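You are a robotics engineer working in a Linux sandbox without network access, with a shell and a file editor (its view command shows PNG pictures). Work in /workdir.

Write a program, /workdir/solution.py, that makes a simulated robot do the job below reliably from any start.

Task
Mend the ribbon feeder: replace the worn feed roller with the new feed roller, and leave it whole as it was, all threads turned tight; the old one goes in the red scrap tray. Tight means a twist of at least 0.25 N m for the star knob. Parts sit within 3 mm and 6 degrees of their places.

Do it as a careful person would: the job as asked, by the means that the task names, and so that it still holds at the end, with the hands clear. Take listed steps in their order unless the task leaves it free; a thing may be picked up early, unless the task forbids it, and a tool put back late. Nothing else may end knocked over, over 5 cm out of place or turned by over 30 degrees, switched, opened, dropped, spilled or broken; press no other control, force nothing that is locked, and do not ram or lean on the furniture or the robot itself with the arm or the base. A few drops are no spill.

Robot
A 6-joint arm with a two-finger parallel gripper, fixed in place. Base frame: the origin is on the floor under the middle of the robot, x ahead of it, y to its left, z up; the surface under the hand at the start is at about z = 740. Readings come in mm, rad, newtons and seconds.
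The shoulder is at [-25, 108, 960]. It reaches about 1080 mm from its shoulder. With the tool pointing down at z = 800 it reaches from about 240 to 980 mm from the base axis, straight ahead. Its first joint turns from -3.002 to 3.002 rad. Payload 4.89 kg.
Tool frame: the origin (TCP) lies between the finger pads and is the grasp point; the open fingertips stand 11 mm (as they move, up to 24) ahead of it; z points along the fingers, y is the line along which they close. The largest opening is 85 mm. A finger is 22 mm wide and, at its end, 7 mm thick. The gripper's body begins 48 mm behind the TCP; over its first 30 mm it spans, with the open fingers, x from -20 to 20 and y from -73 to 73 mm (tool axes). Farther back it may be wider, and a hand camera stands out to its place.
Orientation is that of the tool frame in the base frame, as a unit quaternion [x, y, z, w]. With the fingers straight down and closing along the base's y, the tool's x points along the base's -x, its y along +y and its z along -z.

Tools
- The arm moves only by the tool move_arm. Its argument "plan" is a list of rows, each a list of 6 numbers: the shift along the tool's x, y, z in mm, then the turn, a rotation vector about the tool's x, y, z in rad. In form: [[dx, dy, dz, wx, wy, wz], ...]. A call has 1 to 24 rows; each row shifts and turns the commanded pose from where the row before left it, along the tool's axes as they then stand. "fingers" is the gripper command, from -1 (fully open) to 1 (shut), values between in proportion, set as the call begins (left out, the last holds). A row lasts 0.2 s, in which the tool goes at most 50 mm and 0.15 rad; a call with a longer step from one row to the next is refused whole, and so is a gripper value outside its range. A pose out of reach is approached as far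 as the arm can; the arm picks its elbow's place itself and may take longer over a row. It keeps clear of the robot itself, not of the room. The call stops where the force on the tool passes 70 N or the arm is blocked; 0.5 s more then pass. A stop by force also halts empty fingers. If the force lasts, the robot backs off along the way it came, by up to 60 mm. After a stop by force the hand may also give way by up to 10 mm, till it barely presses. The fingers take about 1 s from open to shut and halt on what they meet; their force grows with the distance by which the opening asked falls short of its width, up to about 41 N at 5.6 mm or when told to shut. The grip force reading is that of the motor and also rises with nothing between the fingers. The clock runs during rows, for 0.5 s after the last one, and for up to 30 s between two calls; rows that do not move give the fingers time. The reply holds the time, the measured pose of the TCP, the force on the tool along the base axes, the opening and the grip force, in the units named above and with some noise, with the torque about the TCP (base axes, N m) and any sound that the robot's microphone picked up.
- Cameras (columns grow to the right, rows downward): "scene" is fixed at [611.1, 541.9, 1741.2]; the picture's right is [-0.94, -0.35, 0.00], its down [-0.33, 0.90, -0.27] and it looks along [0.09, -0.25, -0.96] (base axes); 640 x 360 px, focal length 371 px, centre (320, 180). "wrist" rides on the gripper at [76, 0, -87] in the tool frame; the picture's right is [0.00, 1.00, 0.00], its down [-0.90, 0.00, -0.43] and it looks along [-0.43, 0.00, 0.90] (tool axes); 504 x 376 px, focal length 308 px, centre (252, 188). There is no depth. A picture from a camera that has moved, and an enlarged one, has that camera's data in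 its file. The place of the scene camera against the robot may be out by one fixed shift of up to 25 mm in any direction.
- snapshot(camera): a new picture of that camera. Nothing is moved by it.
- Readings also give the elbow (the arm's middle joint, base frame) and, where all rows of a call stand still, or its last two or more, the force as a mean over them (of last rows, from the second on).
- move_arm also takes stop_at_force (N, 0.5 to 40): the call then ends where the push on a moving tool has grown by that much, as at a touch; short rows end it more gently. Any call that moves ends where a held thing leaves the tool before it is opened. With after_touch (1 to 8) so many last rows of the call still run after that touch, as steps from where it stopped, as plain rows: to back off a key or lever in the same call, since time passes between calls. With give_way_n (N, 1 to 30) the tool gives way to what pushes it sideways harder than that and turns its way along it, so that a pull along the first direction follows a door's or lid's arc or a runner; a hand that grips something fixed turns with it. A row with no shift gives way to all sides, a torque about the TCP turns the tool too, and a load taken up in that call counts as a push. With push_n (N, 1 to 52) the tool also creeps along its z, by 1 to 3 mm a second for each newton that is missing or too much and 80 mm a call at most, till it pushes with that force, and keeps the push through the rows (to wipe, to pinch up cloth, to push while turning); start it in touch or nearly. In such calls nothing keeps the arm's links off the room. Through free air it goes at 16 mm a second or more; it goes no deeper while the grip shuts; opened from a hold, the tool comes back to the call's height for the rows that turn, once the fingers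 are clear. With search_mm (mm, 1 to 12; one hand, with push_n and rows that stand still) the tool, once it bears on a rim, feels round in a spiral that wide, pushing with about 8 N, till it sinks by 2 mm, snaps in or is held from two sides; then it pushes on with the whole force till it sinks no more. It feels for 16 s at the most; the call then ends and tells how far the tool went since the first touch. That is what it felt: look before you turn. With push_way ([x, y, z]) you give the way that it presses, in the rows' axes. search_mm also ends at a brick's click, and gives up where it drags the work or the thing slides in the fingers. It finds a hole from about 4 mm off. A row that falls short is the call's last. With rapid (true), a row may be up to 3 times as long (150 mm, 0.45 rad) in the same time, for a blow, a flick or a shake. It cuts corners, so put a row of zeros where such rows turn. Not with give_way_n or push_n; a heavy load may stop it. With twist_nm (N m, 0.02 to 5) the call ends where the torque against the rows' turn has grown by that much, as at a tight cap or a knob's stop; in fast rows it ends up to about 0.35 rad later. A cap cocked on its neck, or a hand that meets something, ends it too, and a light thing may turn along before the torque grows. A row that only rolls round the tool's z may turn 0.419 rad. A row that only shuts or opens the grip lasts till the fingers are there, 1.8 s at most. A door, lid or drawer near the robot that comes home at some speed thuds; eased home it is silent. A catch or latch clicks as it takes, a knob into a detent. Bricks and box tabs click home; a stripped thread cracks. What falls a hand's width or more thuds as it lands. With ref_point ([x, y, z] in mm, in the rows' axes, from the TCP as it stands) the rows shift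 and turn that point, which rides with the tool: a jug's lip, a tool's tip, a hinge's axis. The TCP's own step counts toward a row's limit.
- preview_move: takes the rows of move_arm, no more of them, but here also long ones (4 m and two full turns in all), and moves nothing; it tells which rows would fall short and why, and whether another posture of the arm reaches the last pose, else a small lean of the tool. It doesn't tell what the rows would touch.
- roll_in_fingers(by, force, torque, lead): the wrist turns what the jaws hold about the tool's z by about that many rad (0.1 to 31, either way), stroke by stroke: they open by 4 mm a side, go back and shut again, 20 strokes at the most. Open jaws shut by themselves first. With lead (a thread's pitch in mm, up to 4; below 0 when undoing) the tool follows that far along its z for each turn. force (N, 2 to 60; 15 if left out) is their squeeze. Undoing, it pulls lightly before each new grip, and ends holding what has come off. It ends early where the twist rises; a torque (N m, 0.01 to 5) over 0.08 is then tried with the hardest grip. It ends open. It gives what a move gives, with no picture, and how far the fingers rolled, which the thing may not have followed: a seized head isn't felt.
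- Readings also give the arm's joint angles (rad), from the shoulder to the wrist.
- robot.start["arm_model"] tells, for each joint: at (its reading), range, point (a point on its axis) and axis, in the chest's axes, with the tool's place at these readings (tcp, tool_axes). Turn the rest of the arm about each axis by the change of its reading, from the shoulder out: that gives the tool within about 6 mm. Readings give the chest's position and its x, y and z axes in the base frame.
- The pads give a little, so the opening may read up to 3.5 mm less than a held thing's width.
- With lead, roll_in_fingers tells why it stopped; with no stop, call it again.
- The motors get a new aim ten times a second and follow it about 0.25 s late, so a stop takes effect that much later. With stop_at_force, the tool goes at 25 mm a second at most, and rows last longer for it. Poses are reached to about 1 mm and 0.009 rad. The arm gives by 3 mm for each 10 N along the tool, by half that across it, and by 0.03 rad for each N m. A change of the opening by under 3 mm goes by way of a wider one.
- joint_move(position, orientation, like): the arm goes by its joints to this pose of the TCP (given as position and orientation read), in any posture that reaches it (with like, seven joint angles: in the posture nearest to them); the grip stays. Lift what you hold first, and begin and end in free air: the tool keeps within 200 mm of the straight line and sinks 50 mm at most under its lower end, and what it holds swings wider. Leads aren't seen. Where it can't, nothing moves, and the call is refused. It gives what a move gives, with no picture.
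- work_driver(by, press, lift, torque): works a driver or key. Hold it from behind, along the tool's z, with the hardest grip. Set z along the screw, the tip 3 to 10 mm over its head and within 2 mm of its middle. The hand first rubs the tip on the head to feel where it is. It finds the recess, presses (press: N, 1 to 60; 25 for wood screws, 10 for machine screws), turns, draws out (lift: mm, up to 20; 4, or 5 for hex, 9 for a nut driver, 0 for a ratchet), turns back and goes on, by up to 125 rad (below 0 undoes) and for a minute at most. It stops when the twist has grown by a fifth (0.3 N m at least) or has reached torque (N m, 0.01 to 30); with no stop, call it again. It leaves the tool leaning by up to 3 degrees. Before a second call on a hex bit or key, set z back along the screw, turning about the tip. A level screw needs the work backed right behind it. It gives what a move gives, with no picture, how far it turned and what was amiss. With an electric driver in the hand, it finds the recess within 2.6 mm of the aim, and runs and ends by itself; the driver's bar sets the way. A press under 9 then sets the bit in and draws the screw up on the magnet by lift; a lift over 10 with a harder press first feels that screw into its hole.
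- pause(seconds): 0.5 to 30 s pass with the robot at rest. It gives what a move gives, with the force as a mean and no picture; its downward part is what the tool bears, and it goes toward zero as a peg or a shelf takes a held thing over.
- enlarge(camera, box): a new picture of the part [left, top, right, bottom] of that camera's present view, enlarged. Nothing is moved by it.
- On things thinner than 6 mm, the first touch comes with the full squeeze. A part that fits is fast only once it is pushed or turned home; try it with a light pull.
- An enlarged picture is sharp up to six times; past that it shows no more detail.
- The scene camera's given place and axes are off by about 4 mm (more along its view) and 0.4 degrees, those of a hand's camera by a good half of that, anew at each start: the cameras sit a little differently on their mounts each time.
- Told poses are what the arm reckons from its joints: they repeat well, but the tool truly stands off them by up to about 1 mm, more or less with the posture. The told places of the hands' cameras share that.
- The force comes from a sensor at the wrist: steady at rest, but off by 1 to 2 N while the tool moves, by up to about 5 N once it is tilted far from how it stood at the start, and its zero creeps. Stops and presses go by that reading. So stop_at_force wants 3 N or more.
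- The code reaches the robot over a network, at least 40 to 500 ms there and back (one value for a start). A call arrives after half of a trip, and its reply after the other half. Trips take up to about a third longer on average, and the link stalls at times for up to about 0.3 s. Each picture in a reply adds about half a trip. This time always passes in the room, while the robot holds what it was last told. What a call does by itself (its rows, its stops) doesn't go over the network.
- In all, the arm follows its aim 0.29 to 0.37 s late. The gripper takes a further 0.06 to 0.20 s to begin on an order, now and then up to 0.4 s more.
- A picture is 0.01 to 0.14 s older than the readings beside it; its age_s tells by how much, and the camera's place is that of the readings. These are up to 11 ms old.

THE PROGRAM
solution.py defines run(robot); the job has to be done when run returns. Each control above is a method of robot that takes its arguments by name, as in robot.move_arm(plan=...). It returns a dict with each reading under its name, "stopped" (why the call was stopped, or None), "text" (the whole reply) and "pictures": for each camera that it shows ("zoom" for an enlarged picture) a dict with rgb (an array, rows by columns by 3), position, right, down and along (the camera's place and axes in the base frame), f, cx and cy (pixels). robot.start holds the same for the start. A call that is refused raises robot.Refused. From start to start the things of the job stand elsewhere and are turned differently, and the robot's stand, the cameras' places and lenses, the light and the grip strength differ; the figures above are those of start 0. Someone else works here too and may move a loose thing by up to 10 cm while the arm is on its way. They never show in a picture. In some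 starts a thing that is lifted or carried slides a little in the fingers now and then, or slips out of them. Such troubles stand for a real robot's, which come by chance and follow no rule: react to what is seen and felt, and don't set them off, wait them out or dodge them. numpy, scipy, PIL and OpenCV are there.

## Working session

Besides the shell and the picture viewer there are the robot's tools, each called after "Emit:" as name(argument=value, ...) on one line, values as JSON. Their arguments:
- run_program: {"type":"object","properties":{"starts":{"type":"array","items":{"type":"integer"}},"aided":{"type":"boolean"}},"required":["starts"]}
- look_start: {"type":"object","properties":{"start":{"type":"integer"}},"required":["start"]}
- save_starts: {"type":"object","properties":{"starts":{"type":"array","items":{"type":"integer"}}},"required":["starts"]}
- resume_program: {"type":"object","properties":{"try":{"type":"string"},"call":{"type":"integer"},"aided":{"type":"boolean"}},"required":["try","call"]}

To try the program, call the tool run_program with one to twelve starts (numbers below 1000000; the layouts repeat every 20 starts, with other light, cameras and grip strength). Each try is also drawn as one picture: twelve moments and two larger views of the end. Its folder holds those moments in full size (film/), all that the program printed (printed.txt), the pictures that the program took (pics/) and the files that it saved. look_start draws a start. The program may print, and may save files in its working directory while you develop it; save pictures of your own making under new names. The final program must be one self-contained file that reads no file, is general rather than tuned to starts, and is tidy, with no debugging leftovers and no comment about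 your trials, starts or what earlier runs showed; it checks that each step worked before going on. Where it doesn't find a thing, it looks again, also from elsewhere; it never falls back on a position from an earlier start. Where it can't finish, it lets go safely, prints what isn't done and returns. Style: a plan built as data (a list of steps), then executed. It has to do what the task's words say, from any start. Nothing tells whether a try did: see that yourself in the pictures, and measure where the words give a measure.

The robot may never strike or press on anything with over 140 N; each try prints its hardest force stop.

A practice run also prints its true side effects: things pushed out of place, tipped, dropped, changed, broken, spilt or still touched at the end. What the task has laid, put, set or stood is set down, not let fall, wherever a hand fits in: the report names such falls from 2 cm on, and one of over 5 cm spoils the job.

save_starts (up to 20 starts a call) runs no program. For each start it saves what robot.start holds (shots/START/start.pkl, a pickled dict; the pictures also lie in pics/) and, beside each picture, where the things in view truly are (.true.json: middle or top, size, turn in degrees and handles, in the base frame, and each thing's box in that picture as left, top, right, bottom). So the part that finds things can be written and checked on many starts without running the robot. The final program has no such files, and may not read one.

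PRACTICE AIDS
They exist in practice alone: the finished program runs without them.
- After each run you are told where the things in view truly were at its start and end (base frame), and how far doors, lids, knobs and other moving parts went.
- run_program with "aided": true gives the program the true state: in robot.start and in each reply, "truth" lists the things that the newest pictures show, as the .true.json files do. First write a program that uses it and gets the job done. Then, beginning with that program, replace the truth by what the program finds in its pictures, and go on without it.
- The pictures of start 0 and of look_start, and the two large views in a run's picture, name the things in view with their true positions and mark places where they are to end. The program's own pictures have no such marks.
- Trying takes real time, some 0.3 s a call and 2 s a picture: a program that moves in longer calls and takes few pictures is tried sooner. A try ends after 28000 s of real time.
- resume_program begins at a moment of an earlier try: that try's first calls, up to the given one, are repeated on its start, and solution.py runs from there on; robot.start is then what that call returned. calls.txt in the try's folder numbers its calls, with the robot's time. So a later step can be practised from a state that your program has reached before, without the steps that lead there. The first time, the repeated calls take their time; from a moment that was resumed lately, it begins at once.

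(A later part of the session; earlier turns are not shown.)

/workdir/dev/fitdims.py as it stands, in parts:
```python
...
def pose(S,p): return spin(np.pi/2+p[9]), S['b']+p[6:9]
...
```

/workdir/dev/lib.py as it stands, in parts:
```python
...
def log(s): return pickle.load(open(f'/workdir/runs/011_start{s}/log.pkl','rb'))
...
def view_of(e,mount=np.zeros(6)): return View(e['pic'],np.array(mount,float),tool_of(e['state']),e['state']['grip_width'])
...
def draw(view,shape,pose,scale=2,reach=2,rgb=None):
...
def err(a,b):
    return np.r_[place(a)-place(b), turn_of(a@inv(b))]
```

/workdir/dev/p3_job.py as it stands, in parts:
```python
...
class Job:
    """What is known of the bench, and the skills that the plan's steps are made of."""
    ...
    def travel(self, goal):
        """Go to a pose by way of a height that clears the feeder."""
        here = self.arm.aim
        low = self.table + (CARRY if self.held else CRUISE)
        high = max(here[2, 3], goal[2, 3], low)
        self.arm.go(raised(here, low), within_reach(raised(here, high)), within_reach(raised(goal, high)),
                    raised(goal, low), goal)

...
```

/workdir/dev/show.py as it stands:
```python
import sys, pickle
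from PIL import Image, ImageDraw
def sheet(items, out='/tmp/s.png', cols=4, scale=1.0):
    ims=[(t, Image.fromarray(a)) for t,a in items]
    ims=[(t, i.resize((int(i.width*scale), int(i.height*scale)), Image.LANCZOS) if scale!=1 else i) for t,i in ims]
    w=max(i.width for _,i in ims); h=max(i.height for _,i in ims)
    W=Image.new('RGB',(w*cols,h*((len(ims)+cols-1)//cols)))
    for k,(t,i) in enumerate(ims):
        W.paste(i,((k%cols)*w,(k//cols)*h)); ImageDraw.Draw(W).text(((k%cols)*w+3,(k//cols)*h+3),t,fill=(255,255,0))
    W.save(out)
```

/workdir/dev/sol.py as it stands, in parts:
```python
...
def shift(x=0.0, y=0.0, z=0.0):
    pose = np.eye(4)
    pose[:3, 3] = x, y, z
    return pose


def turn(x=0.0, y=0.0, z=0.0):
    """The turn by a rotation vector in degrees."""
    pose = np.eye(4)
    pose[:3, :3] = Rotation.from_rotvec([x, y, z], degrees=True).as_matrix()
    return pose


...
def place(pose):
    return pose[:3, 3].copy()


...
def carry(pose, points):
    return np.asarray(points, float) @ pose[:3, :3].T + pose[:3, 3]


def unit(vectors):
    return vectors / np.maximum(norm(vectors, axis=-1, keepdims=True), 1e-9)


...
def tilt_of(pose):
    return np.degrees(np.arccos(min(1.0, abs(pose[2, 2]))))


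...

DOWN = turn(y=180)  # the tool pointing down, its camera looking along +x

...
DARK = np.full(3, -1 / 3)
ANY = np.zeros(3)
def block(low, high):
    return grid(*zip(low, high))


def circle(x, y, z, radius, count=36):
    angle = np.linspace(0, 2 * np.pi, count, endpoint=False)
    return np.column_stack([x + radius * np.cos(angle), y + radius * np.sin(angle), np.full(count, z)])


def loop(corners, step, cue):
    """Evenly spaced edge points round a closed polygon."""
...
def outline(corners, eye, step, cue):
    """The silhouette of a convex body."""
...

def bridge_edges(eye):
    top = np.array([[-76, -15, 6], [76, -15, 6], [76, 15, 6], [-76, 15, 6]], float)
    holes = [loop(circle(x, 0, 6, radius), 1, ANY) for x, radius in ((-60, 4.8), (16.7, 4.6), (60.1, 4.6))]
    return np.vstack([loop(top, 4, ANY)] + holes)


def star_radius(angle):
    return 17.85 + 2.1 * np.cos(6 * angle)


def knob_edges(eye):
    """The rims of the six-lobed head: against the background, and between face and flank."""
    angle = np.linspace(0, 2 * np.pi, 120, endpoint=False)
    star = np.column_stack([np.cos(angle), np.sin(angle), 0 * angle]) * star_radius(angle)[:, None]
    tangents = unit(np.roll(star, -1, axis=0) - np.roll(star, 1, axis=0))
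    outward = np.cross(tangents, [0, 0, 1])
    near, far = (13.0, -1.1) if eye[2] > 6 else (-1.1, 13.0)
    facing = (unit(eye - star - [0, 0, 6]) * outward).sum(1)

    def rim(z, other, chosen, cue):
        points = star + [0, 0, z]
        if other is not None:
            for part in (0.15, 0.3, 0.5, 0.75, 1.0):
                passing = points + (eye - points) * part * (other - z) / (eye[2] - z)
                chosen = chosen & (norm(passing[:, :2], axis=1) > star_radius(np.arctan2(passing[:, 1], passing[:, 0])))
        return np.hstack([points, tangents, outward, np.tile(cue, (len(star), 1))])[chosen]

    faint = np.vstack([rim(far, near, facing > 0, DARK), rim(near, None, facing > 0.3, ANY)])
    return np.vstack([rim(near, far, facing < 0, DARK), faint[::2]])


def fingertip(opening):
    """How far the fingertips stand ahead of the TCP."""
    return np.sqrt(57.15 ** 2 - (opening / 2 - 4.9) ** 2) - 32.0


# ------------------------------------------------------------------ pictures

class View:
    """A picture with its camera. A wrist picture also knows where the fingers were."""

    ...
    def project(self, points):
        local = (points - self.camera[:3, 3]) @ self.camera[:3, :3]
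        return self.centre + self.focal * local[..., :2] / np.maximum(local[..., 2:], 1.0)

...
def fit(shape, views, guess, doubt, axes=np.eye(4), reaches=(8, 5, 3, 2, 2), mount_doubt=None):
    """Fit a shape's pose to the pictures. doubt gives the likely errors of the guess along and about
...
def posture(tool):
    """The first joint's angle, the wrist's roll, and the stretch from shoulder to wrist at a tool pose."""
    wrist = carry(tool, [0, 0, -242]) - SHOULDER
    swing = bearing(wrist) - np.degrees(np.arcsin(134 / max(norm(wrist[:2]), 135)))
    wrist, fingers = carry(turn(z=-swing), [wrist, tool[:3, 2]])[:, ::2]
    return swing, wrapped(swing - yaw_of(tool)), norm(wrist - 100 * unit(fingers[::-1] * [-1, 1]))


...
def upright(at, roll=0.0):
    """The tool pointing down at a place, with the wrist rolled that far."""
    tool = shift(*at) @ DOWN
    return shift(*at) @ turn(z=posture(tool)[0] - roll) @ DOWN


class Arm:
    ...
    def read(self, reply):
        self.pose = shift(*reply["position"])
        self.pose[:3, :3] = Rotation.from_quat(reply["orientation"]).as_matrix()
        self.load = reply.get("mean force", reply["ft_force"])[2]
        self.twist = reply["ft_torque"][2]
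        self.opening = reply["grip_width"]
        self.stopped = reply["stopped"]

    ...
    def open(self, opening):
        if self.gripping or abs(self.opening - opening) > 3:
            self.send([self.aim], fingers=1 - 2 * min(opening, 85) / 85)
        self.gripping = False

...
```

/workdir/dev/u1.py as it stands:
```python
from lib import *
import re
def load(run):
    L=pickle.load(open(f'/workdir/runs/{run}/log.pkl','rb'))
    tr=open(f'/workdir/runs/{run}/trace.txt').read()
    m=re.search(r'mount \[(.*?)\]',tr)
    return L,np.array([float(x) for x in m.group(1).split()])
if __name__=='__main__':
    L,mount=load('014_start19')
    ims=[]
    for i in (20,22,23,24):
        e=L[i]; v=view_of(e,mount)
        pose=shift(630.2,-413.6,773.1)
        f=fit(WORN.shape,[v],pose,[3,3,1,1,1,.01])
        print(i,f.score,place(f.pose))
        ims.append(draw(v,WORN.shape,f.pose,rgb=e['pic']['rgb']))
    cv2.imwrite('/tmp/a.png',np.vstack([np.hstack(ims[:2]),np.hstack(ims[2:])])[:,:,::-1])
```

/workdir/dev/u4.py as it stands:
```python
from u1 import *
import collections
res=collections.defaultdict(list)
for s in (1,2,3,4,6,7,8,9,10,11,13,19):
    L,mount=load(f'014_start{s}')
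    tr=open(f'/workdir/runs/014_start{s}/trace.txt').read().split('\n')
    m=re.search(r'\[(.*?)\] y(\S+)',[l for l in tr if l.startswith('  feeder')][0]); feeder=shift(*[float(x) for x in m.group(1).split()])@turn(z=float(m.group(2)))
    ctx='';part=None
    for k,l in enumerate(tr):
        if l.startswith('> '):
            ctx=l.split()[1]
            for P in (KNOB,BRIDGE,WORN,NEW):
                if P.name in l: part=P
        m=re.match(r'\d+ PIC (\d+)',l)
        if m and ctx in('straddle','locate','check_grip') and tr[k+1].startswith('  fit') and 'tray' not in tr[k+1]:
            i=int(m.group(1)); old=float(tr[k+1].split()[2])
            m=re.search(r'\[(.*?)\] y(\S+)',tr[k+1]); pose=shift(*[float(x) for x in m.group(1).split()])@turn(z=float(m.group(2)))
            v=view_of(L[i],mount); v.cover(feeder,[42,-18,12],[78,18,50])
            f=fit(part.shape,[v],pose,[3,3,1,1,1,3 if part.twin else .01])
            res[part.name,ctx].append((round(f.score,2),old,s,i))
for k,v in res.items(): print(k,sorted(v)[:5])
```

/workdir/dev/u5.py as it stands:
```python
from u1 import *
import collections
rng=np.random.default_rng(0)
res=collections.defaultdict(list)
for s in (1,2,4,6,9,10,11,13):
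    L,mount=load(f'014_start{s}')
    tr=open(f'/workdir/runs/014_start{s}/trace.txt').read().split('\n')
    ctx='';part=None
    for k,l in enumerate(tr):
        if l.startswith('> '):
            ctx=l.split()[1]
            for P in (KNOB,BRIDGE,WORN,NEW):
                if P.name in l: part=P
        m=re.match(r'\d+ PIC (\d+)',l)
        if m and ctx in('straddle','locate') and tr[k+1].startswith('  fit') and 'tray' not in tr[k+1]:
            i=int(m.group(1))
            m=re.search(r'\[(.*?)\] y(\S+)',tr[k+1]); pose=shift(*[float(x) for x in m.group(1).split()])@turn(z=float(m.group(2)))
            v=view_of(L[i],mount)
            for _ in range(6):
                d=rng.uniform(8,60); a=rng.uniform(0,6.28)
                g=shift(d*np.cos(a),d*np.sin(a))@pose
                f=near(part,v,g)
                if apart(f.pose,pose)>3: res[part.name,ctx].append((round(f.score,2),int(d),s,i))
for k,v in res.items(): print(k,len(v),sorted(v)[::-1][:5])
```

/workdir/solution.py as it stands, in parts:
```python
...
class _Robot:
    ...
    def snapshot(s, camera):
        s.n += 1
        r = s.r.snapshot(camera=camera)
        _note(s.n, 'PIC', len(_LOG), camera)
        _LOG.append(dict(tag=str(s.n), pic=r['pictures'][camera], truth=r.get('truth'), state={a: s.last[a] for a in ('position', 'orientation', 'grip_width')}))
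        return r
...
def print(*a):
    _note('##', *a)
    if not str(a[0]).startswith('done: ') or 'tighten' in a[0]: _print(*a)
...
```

View /tmp/a.png

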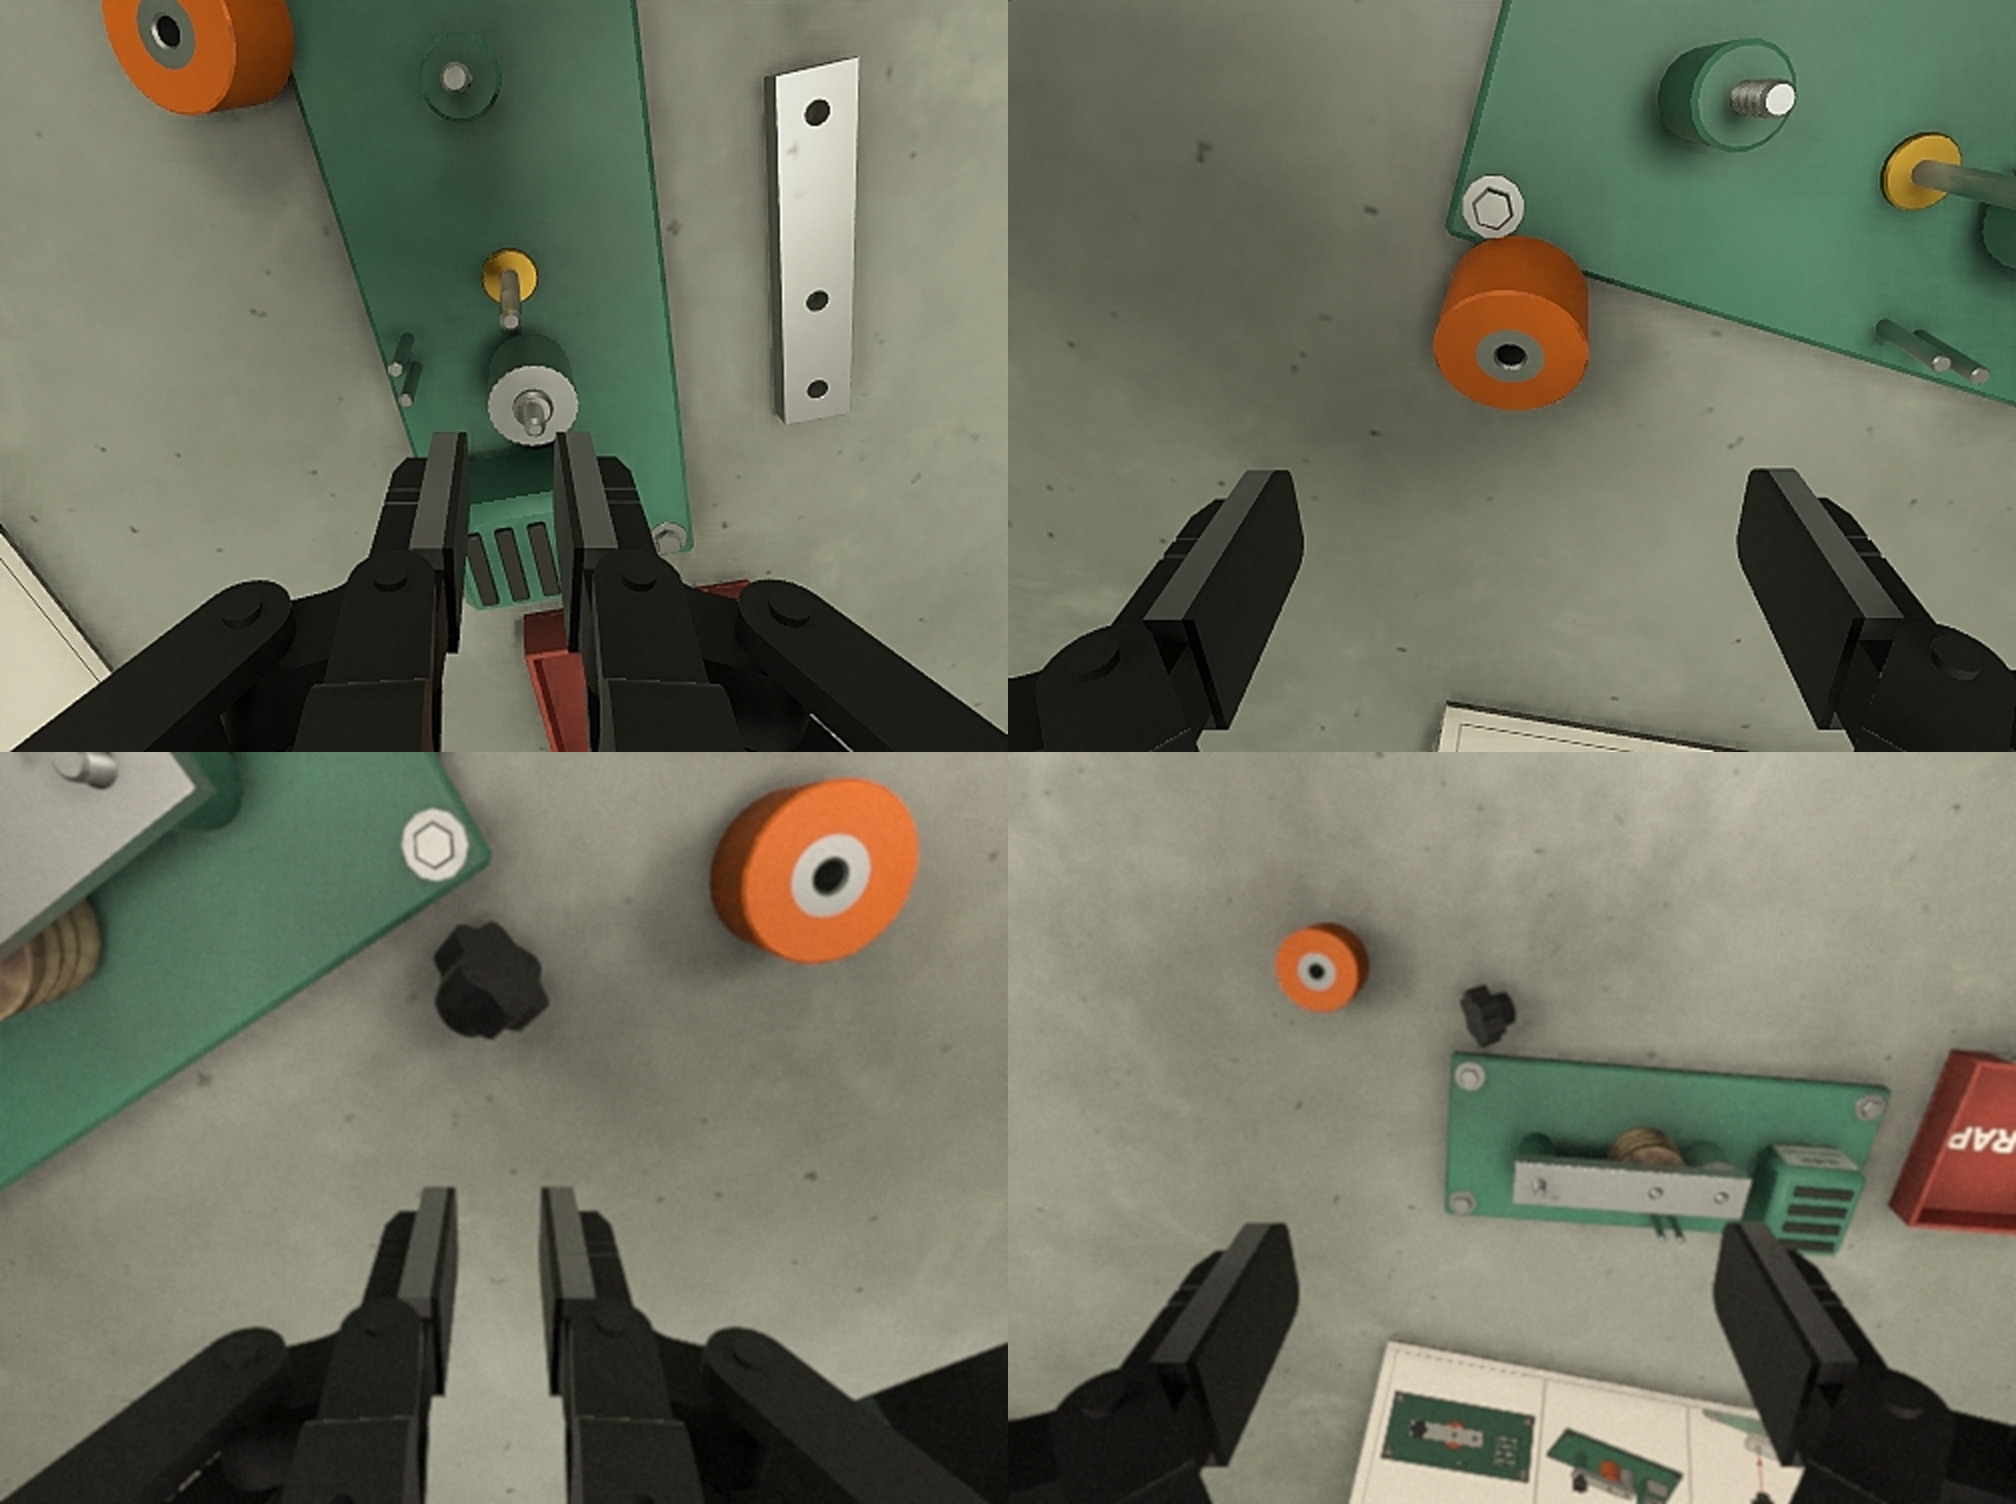

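```bash
cd /workdir; cp dev/p1_vision.py dev/old1.py; cp dev/p2_arm.py dev/old2.py; cp dev/p3_job.py dev/old3.py
cat > dev/exp1.py <<'E'

import pickle
def run(robot):
    job = Job(robot); job.table = 740.0; arm = job.arm; out = []
    def keep(r, cam): out.append(dict(pic=r['pictures'][cam], truth=r.get('truth'), state=dict(position=place(arm.pose), orientation=Rotation.from_matrix(arm.pose[:3,:3]).as_quat(), grip_width=arm.opening)))
    arm.open(85)
    at = np.array([633., 170, 756])
    for roll in (-90, 0, 90, 160):
        job.travel(upright(at + [0, 0, 110], roll)); keep(robot.snapshot(camera='wrist'), 'wrist')
    job.travel(upright(at + [0, 0, 300], 0)); r = robot.snapshot(camera='wrist'); keep(r, 'wrist')
    c = View(r['pictures']['wrist']).project(at)
    r = robot.enlarge(camera='wrist', box=[int(c[0]-126), int(c[1]-94), int(c[0]+126), int(c[1]+94)]); keep(r, 'zoom'); print({k: (v.shape if k == 'rgb' else v) for k, v in r['pictures']['zoom'].items()})
    r = robot.enlarge(camera='wrist', box=[int(c[0]-50), int(c[1]-50), int(c[0]+50), int(c[1]+50)]); keep(r, 'zoom'); print({k: (v.shape if k == 'rgb' else v) for k, v in r['pictures']['zoom'].items()})
    for roll, lean in ((90, -50), (-90, -50), (0, -50), (90, 30)):
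        goal = upright([560, 150, 900], roll) @ turn(y=lean)
        job.travel(goal); print(roll, lean, posture(goal))
        r = robot.snapshot(camera='scene'); print(np.degrees(r.get('joint angles', [0])).round())
        c = View(r['pictures']['scene']).project(carry(goal, [0, 0, -100]))
        keep(robot.enlarge(camera='scene', box=[int(c[0]-90), int(c[1]-70), int(c[0]+90), int(c[1]+70)]), 'zoom')
    pickle.dump(out, open('log.pkl', 'wb'))
E
cat dev/sol.py dev/exp1.py > solution.py
```

```text
(no output)
```

Emit:
resume_program(try="015_start16", call=71, aided=true)

```text
start 16: the program ran to its end; ended at 196 s after 28 calls; force stops 0; side effects: none; picture: runs/016_start16/film.png
truly, at the start (base frame, mm): new feed roller middle [612.0, 64.0, 757.0], turned -33.0 degrees; roller bridge middle [730.0, 270.0, 800.0], turned -90.0 degrees; star knob middle [730.0, 210.0, 819.0], turned -90.0 degrees; worn feed roller middle [730.0, 287.0, 773.0], turned -90.0 degrees; red scrap tray top [700.0, 555.0, 744.0], turned -90.0 degrees
truly, at the end (base frame, mm): new feed roller middle [612.0, 64.0, 757.0], turned -33.0 degrees; roller bridge middle [730.0, 270.0, 800.0], turned -90.0 degrees; star knob middle [633.0, 170.0, 756.0], turned 161.0 degrees; worn feed roller middle [730.0, 287.0, 773.0], turned -90.0 degrees; red scrap tray top [700.0, 555.0, 744.0], turned -90.0 degrees
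{'position': array([ 557.7,  165.6, 1142.5]), 'right': array([-0.0605,  0.9982, -0.0042]), 'down': array([0.9015, 0.0564, 0.4289]), 'along': array([ 0.4284,  0.0222, -0.9033]), 'f': 615.0, 'cx': 250.0, 'cy': 346.0, 'age_s': 0.048, 'rgb': (376, 504, 3)}
{'position': array([ 557.7,  165.6, 1142.5]), 'right': array([-0.0604,  0.9982, -0.0042]), 'down': array([0.9015, 0.0563, 0.4289]), 'along': array([ 0.4284,  0.0222, -0.9033]), 'f': 1156.3, 'cx': 248.2, 'cy': 485.0, 'age_s': 0.035, 'rgb': (376, 504, 3)}
90 -50 (np.float64(21.192163249773806), np.float64(109.36710903289935), np.float64(506.47452738382054))
[0.]
-90 -50 (np.float64(-19.31135769435552), np.float64(-111.13641191122997), np.float64(419.55883532326624))
[0.]
0 -50 (np.float64(1.8250542168744452), np.float64(0.0), np.float64(255.56556578164793))
[0.]
90 30 (np.float64(-12.096138313151155), np.float64(76.07880746997438), np.float64(420.54315715321064))
[0.]
```

```bash
cd /workdir; cat > dev/u7.py <<'E'
from u1 import *
L=pickle.load(open('/workdir/runs/016_start16/log.pkl','rb'))
ims=[cv2.resize(np.uint8(255*(e['pic']['rgb']/255.)**0.6),(630,470),interpolation=cv2.INTER_CUBIC) for e in L]; ims.append(ims[0]*0)
cv2.imwrite('/tmp/a.png',np.vstack([np.hstack(ims[i:i+3]) for i in range(0,12,3)])[:,:,::-1])
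E
python3 dev/u7.py; ls runs/016_start16/ runs/016_start16/pics | head -30
```

```text
runs/016_start16/:
calls.txt
film
film.png
log.pkl
pics
printed.txt
solution.py

runs/016_start16/pics:
093_wrist.json
093_wrist.png
096_wrist.json
096_wrist.png
099_wrist.json
099_wrist.png
101_wrist.json
101_wrist.png
104_wrist.json
104_wrist.png
107_wrist.json
107_wrist.png
108_zoom.json
108_zoom.png
109_zoom.json
109_zoom.png
113_scene.json
113_scene.png
114_zoom.json
114_zoom.png
```

View /tmp/a.png

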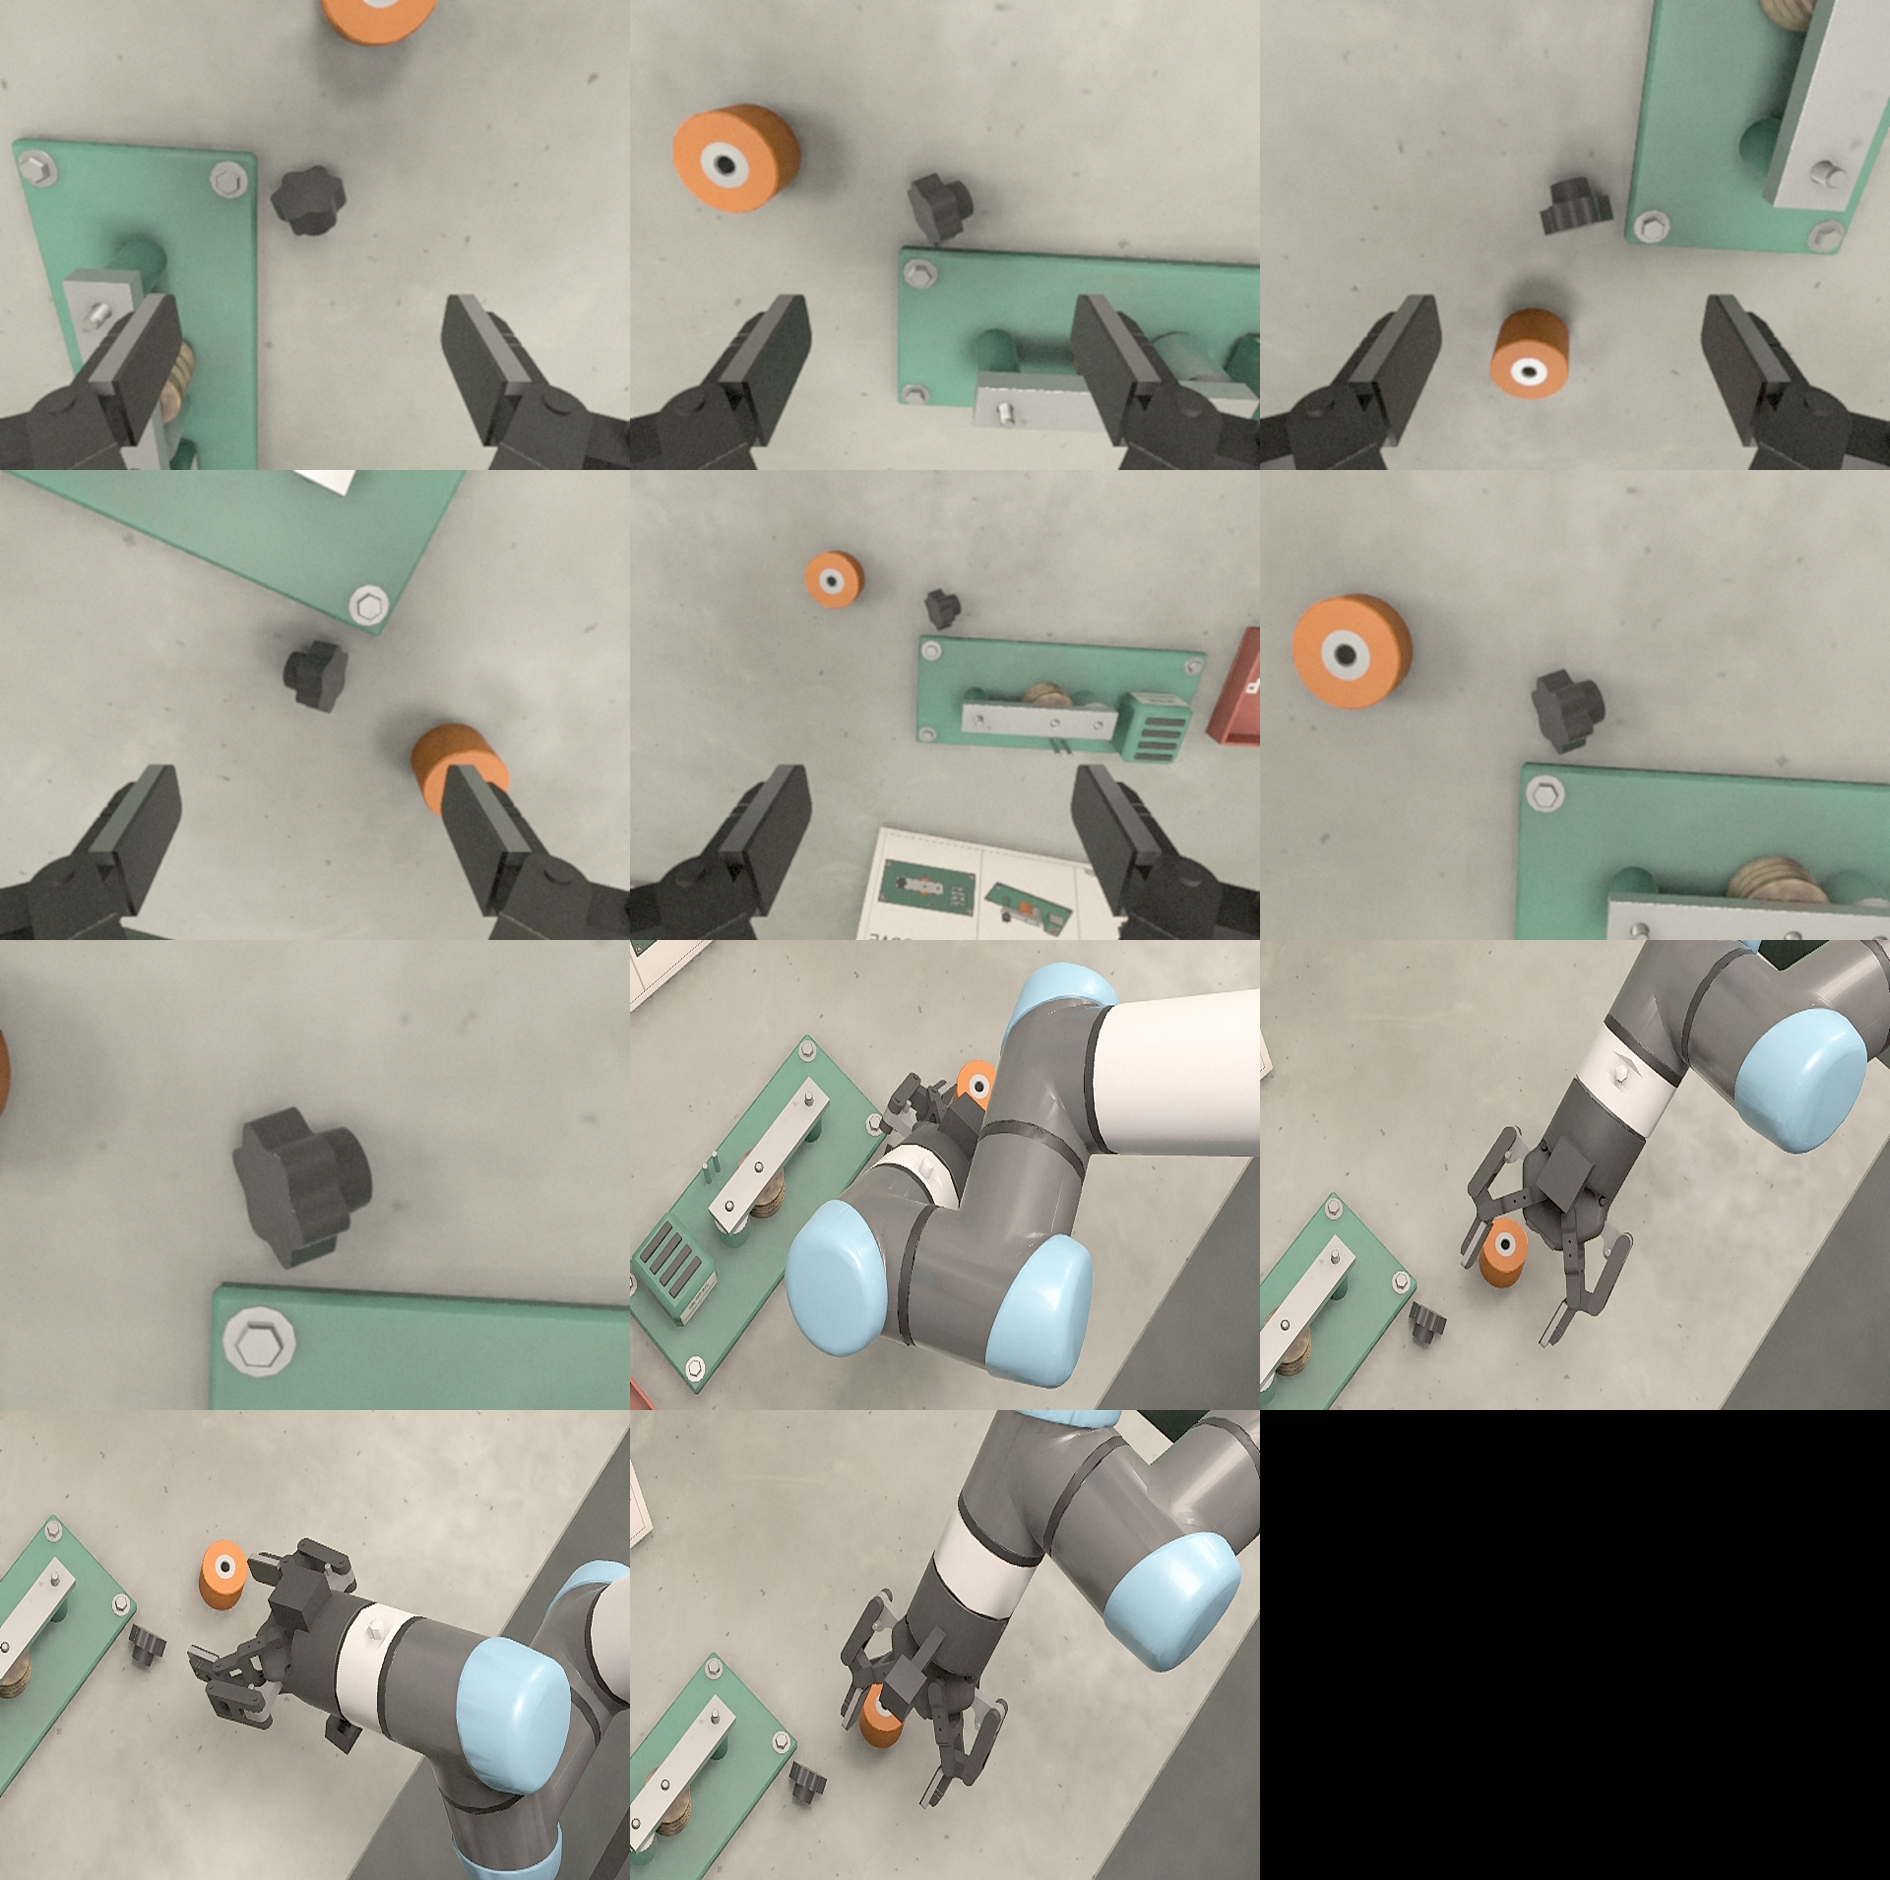

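```bash
cd /workdir; cat > dev/exp1.py <<'E'

import pickle
def run(robot):
    job = Job(robot); job.table = 740.0; arm = job.arm; out = []
    def keep(r, cam): out.append(dict(pic=r['pictures'][cam], truth=r.get('truth'), state=dict(position=place(arm.pose), orientation=Rotation.from_matrix(arm.pose[:3,:3]).as_quat(), grip_width=arm.opening)))
    arm.open(85)
    at = np.array([633., 170, 756])
    goal = shift(*at) @ turn(z=-72) @ DOWN @ turn(y=70) @ shift(z=-230) @ turn(y=-25.5) @ shift(-76, 0, 87)
    goal = shift(*at) @ turn(z=-72) @ DOWN @ turn(y=-70) @ shift(z=-230) @ turn(y=25.5) @ shift(-76, 0, 87) if carry(goal, [76, 0, -87])[1] < 200 else goal
    print(place(goal), carry(goal, [76, 0, -87]), tilt_of(goal), posture(goal))
    job.travel(goal); r = robot.snapshot(camera='wrist'); keep(r, 'wrist')
    c = View(r['pictures']['wrist']).project(at)
    r = robot.enlarge(camera='wrist', box=[int(c[0]-50), int(c[1]-50), int(c[0]+50), int(c[1]+50)]); keep(r, 'zoom')
    pickle.dump(out, open('log.pkl', 'wb'))
E
cat dev/sol.py dev/exp1.py > solution.py; python3 - <<'E'
import sys; sys.path.insert(0,'/workdir/dev')
from lib import *
at = np.array([633., 170, 756])
for sg in (1,-1):
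    goal = shift(*at) @ turn(z=-72) @ DOWN @ turn(y=-70*sg) @ shift(z=-230) @ turn(y=25.5) @ shift(-76, 0, 87)
    print(place(goal), carry(goal, [76, 0, -87]), tilt_of(goal), posture(goal))
E
```

```text
[601.81 266.   825.88] [566.21 375.55 834.66] 44.500000000000014 (np.float64(29.223752778592058), np.float64(101.22375277859203), np.float64(540.5521465907432))
[670.78  53.74 767.35] [699.79 -35.55 834.66] 84.50000000000001 (np.float64(-25.275832676875176), np.float64(-133.27583267687518), np.float64(717.9636259523883))
```

```bash
cd /workdir; python3 - <<'E'
s=open('dev/exp1.py').read().split('\n')
s=[l for l in s if 'turn(y=70)' not in l]
s=[l.split(' if carry')[0] for l in s]
open('dev/exp1.py','w').write('\n'.join(s))
E
cat dev/sol.py dev/exp1.py > solution.py
```

```text
(no output)
```

Emit:
resume_program(try="015_start16", call=71, aided=true)

```text
start 16: the program ran to its end; ended at 159 s after 5 calls; force stops 0; side effects: none; picture: runs/017_start16/film.png
truly, at the start (base frame, mm): new feed roller middle [612.0, 64.0, 757.0], turned -33.0 degrees; roller bridge middle [730.0, 270.0, 800.0], turned -90.0 degrees; star knob middle [730.0, 210.0, 819.0], turned -90.0 degrees; worn feed roller middle [730.0, 287.0, 773.0], turned -90.0 degrees; red scrap tray top [700.0, 555.0, 744.0], turned -90.0 degrees
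truly, at the end (base frame, mm): new feed roller middle [612.0, 64.0, 757.0], turned -33.0 degrees; roller bridge middle [730.0, 270.0, 800.0], turned -90.0 degrees; star knob middle [633.0, 170.0, 756.0], turned 161.0 degrees; worn feed roller middle [730.0, 287.0, 773.0], turned -90.0 degrees; red scrap tray top [700.0, 555.0, 744.0], turned -90.0 degrees; scrap tray middle [700.0, 555.0, 755.0], turned -90.0 degrees
[601.80684727 266.00265261 825.88094798] [566.21237246 375.55118177 834.66463296] 44.500000000000014 (np.float64(29.223752778592058), np.float64(101.22375277859203), np.float64(540.5521465907432))
```

```bash
cd /workdir; cat > dev/u7.py <<'E'
from u1 import *
L=pickle.load(open('/workdir/runs/017_start16/log.pkl','rb'))
ims=[np.uint8(255*(e['pic']['rgb']/255.)**0.6) for e in L]
cv2.imwrite('/tmp/a.png',np.hstack(ims)[:,:,::-1])
E
python3 dev/u7.py
```

```text
(no output)
```

View /tmp/a.png

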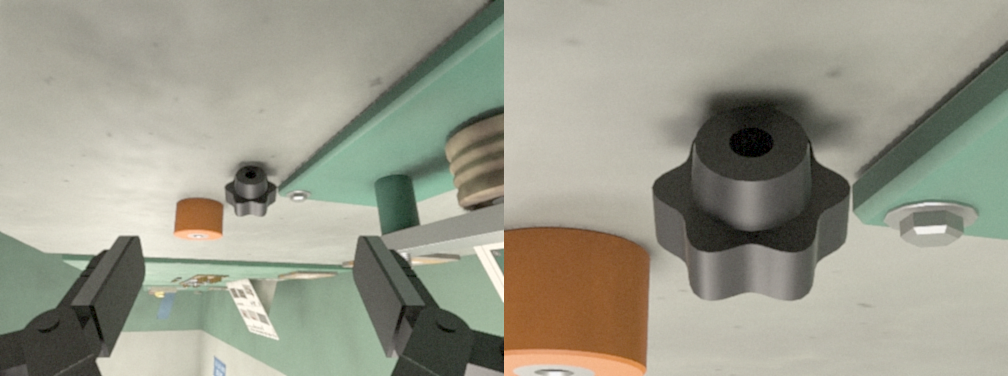

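```bash
cd /workdir; python3 - <<'E'
p='dev/p1_vision.py'; s=open(p).read()
old=s[s.index("def bridge_edges(eye):"):s.index("def fingertip(")]
new='''def bridge_edges(eye):
    face = 6.0 * np.sign(eye[2])
    corners = block([-76, -15, -6], [76, 15, 6])
    edges = [outline(corners, eye, 9, ANY), loop(corners[[0, 2, 6, 4]] * [1, 1, 0] + [0, 0, face], 6, ANY)]
    if abs(eye[2]) > 6 + 0.3 * norm(eye[:2]):
        edges += [loop(circle(x, 0, face, radius), 1, ANY) for x, radius in ((-60, 4.8), (16.7, 4.6), (60.1, 4.6))]
    return np.vstack(edges)


def knob_radius(angle, z):
    """The knob is a six-lobed head on a round hub."""
    return np.where(z > -1.1, 17.85 + 2.1 * np.cos(6 * angle), 11.5) * (abs(z) < 13)


def prism_edges(radius, low, high, count, eye):
    """The silhouette edges of a dark prism about z, and the creases where its face meets its flank."""
    angle = np.linspace(0, 2 * np.pi, count, endpoint=False)
    ring = circle(0, 0, 0, radius(angle, (low + high) / 2), count)
    tangents = unit(np.roll(ring, -1, axis=0) - np.roll(ring, 1, axis=0))
    outward = np.cross(tangents, UP)
    facing = ((eye - ring) * outward).sum(1) > 0
    silhouette, creases = [], [np.zeros((0, 12))]
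    for z, way in ((low, -1), (high, 1)):
        rim = np.hstack([ring + z * UP, tangents, outward + way * UP, np.tile(DARK, (count, 1))])
        if (eye[2] - z) * way > 0:
            silhouette.append(rim[~facing])
            creases.append(rim[facing][::3] * np.r_[np.ones(9), ANY])
        else:
            silhouette.append(rim[facing][::2])
    if abs(eye[2]) < norm(eye[:2]):
        silhouette += [np.r_[ring[k] + z * UP, UP, outward[k], DARK]
                       for k in np.flatnonzero(facing != np.roll(facing, 1)) for z in np.arange(low + 1, high, 1.5)]
    return np.vstack(silhouette), np.vstack(creases)


def knob_edges(eye):
    def clear(edges, reach):
        line = edges[:, None, :3] + reach[:, None] * unit(eye - edges[:, :3])[:, None]
        x, y, z = np.moveaxis(line + 0.3 * edges[:, None, 6:9], 2, 0)
        return edges[(np.hypot(x, y) > knob_radius(np.arctan2(y, x), z)).all(1)]

    reach = np.geomspace(1, 36, 12)
    head, hub = prism_edges(knob_radius, -1.1, 13, 120, eye), prism_edges(knob_radius, -13, -1.1, 60, eye)
    edges = [clear(np.vstack([head[0], hub[0]]), np.r_[-reach, reach]), clear(np.vstack([head[1], hub[1]]), reach)]
    if eye[2] < -13 - 0.5 * norm(eye[:2]):
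        edges.append(loop(circle(0, 0, -13, 4.4), 0.8, DARK))
    return np.vstack(edges)


'''
s=s.replace(old,new)
s=s.replace('DOWN = turn(y=180)','UP = np.array([0.0, 0.0, 1.0])\nDOWN = turn(y=180)')
open(p,'w').write(s)
E
cat dev/p1_vision.py dev/p2_arm.py dev/p3_job.py > dev/sol.py
cat > dev/u8.py <<'E'
from u1 import *
_,mount=load('015_start16')
L=pickle.load(open('/workdir/runs/016_start16/log.pkl','rb'))[:7]+pickle.load(open('/workdir/runs/017_start16/log.pkl','rb'))
vs=[view_of(e,mount) for e in L]
best=None
for az in (-108,-100,-115):
  for yaw in (0,15,30,45):
    g=shift(633,170,756)@turn(z=-72)@turn(y=64)@turn(z=yaw)
    f=fit(knob_edges,vs[:4],g,[3,3,3,8,8,8])
    if best is None or f.score>best.score: best=f
print(best.score,place(best.pose),tilt_of(best.pose))
ims=[]
for e,v in zip(L,vs):
    t=time.time(); f=fit(knob_edges,[v],best.pose,[1,1,1,1,1,1]); print(round(f.score,2),round(time.time()-t,3),err(f.pose,best.pose))
    k=max(1,int(round(2.5*1156/e['pic']['f']/2.2)))
    im=draw(v,knob_edges,f.pose,scale=k*2,rgb=np.uint8(255*(e['pic']['rgb']/255.)**0.55))
    c=(v.project(place(f.pose))*k*2).astype(int); im=np.pad(im,((300,300),(300,300),(0,0)))
    ims.append(im[c[1]+40:c[1]+560,c[0]+40:c[0]+560])
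cv2.imwrite('/tmp/a.png',np.vstack([np.hstack(ims[i:i+3]) for i in (0,3,6)])[:,:,::-1])
E
python3 dev/u8.py; python3 dev/u4.py | grep -E "knob|bridge"; python3 dev/u5.py | grep -E "knob|bridge"
```

```text
0.8902877697841727 [633.11 169.74 755.61] 65.16125510814426
0.92 0.012 [-0.11  0.23 -0.19 -0.17  0.09 -0.17]
0.89 0.017 [ 0.41  0.14 -0.26 -0.42  0.   -0.07]
0.91 0.017 [ 0.09 -0.03 -0.35  0.76  0.25  0.06]
0.9 0.017 [-0.04 -0.33 -0.28 -0.46 -0.31 -0.07]
0.91 0.016 [ 0.11  0.23 -0.14  0.15  0.1   0.05]
0.91 0.017 [ 0.26  0.14 -0.26 -0.15  0.   -0.13]
0.88 0.018 [ 0.35  0.13 -0.35 -0.55  0.07 -0.19]
0.92 0.017 [ 0.   -0.81 -0.01 -0.37 -0.14 -0.12]
0.75 0.016 [-0.11 -0.37  0.28 -1.22  0.13 -0.26]
('the star knob', 'locate') [(0.76, 0.67, 6, 52), (0.77, 0.69, 4, 56), (0.77, 0.7, 6, 53), (0.79, 0.74, 8, 6), (0.8, 0.75, 4, 6)]
('the star knob', 'straddle') [(0.61, 0.72, 10, 9), (0.63, 0.73, 1, 9), (0.66, 0.74, 3, 9), (0.69, 0.65, 6, 45), (0.69, 0.65, 11, 46)]
('the star knob', 'check_grip') [(0.67, 0.72, 11, 49), (0.7, 0.78, 13, 48), (0.71, 0.8, 3, 51), (0.72, 0.81, 9, 50), (0.73, 0.81, 10, 48)]
('the bridge', 'locate') [(0.58, 0.59, 4, 38), (0.9, 0.91, 19, 13), (0.93, 0.94, 6, 42), (0.93, 0.95, 3, 13), (0.93, 0.95, 6, 13)]
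('the bridge', 'straddle') [(0.86, 0.84, 4, 40), (0.87, 0.88, 10, 37), (0.87, 0.91, 8, 16), (0.88, 0.9, 7, 38), (0.89, 0.88, 2, 38)]
('the bridge', 'check_grip') [(0.88, 0.9, 6, 41), (0.9, 0.9, 8, 42), (0.91, 0.92, 7, 41), (0.91, 0.94, 9, 41), (0.92, 0.93, 10, 41)]Traceback (most recent call last):
  File "/workdir/dev/u5.py", line 23, in <module>
    if apart(f.pose,pose)>3: res[part.name,ctx].append((round(f.score,2),int(d),s,i))
             ^^^^^^
AttributeError: 'NoneType' object has no attribute 'pose'
```

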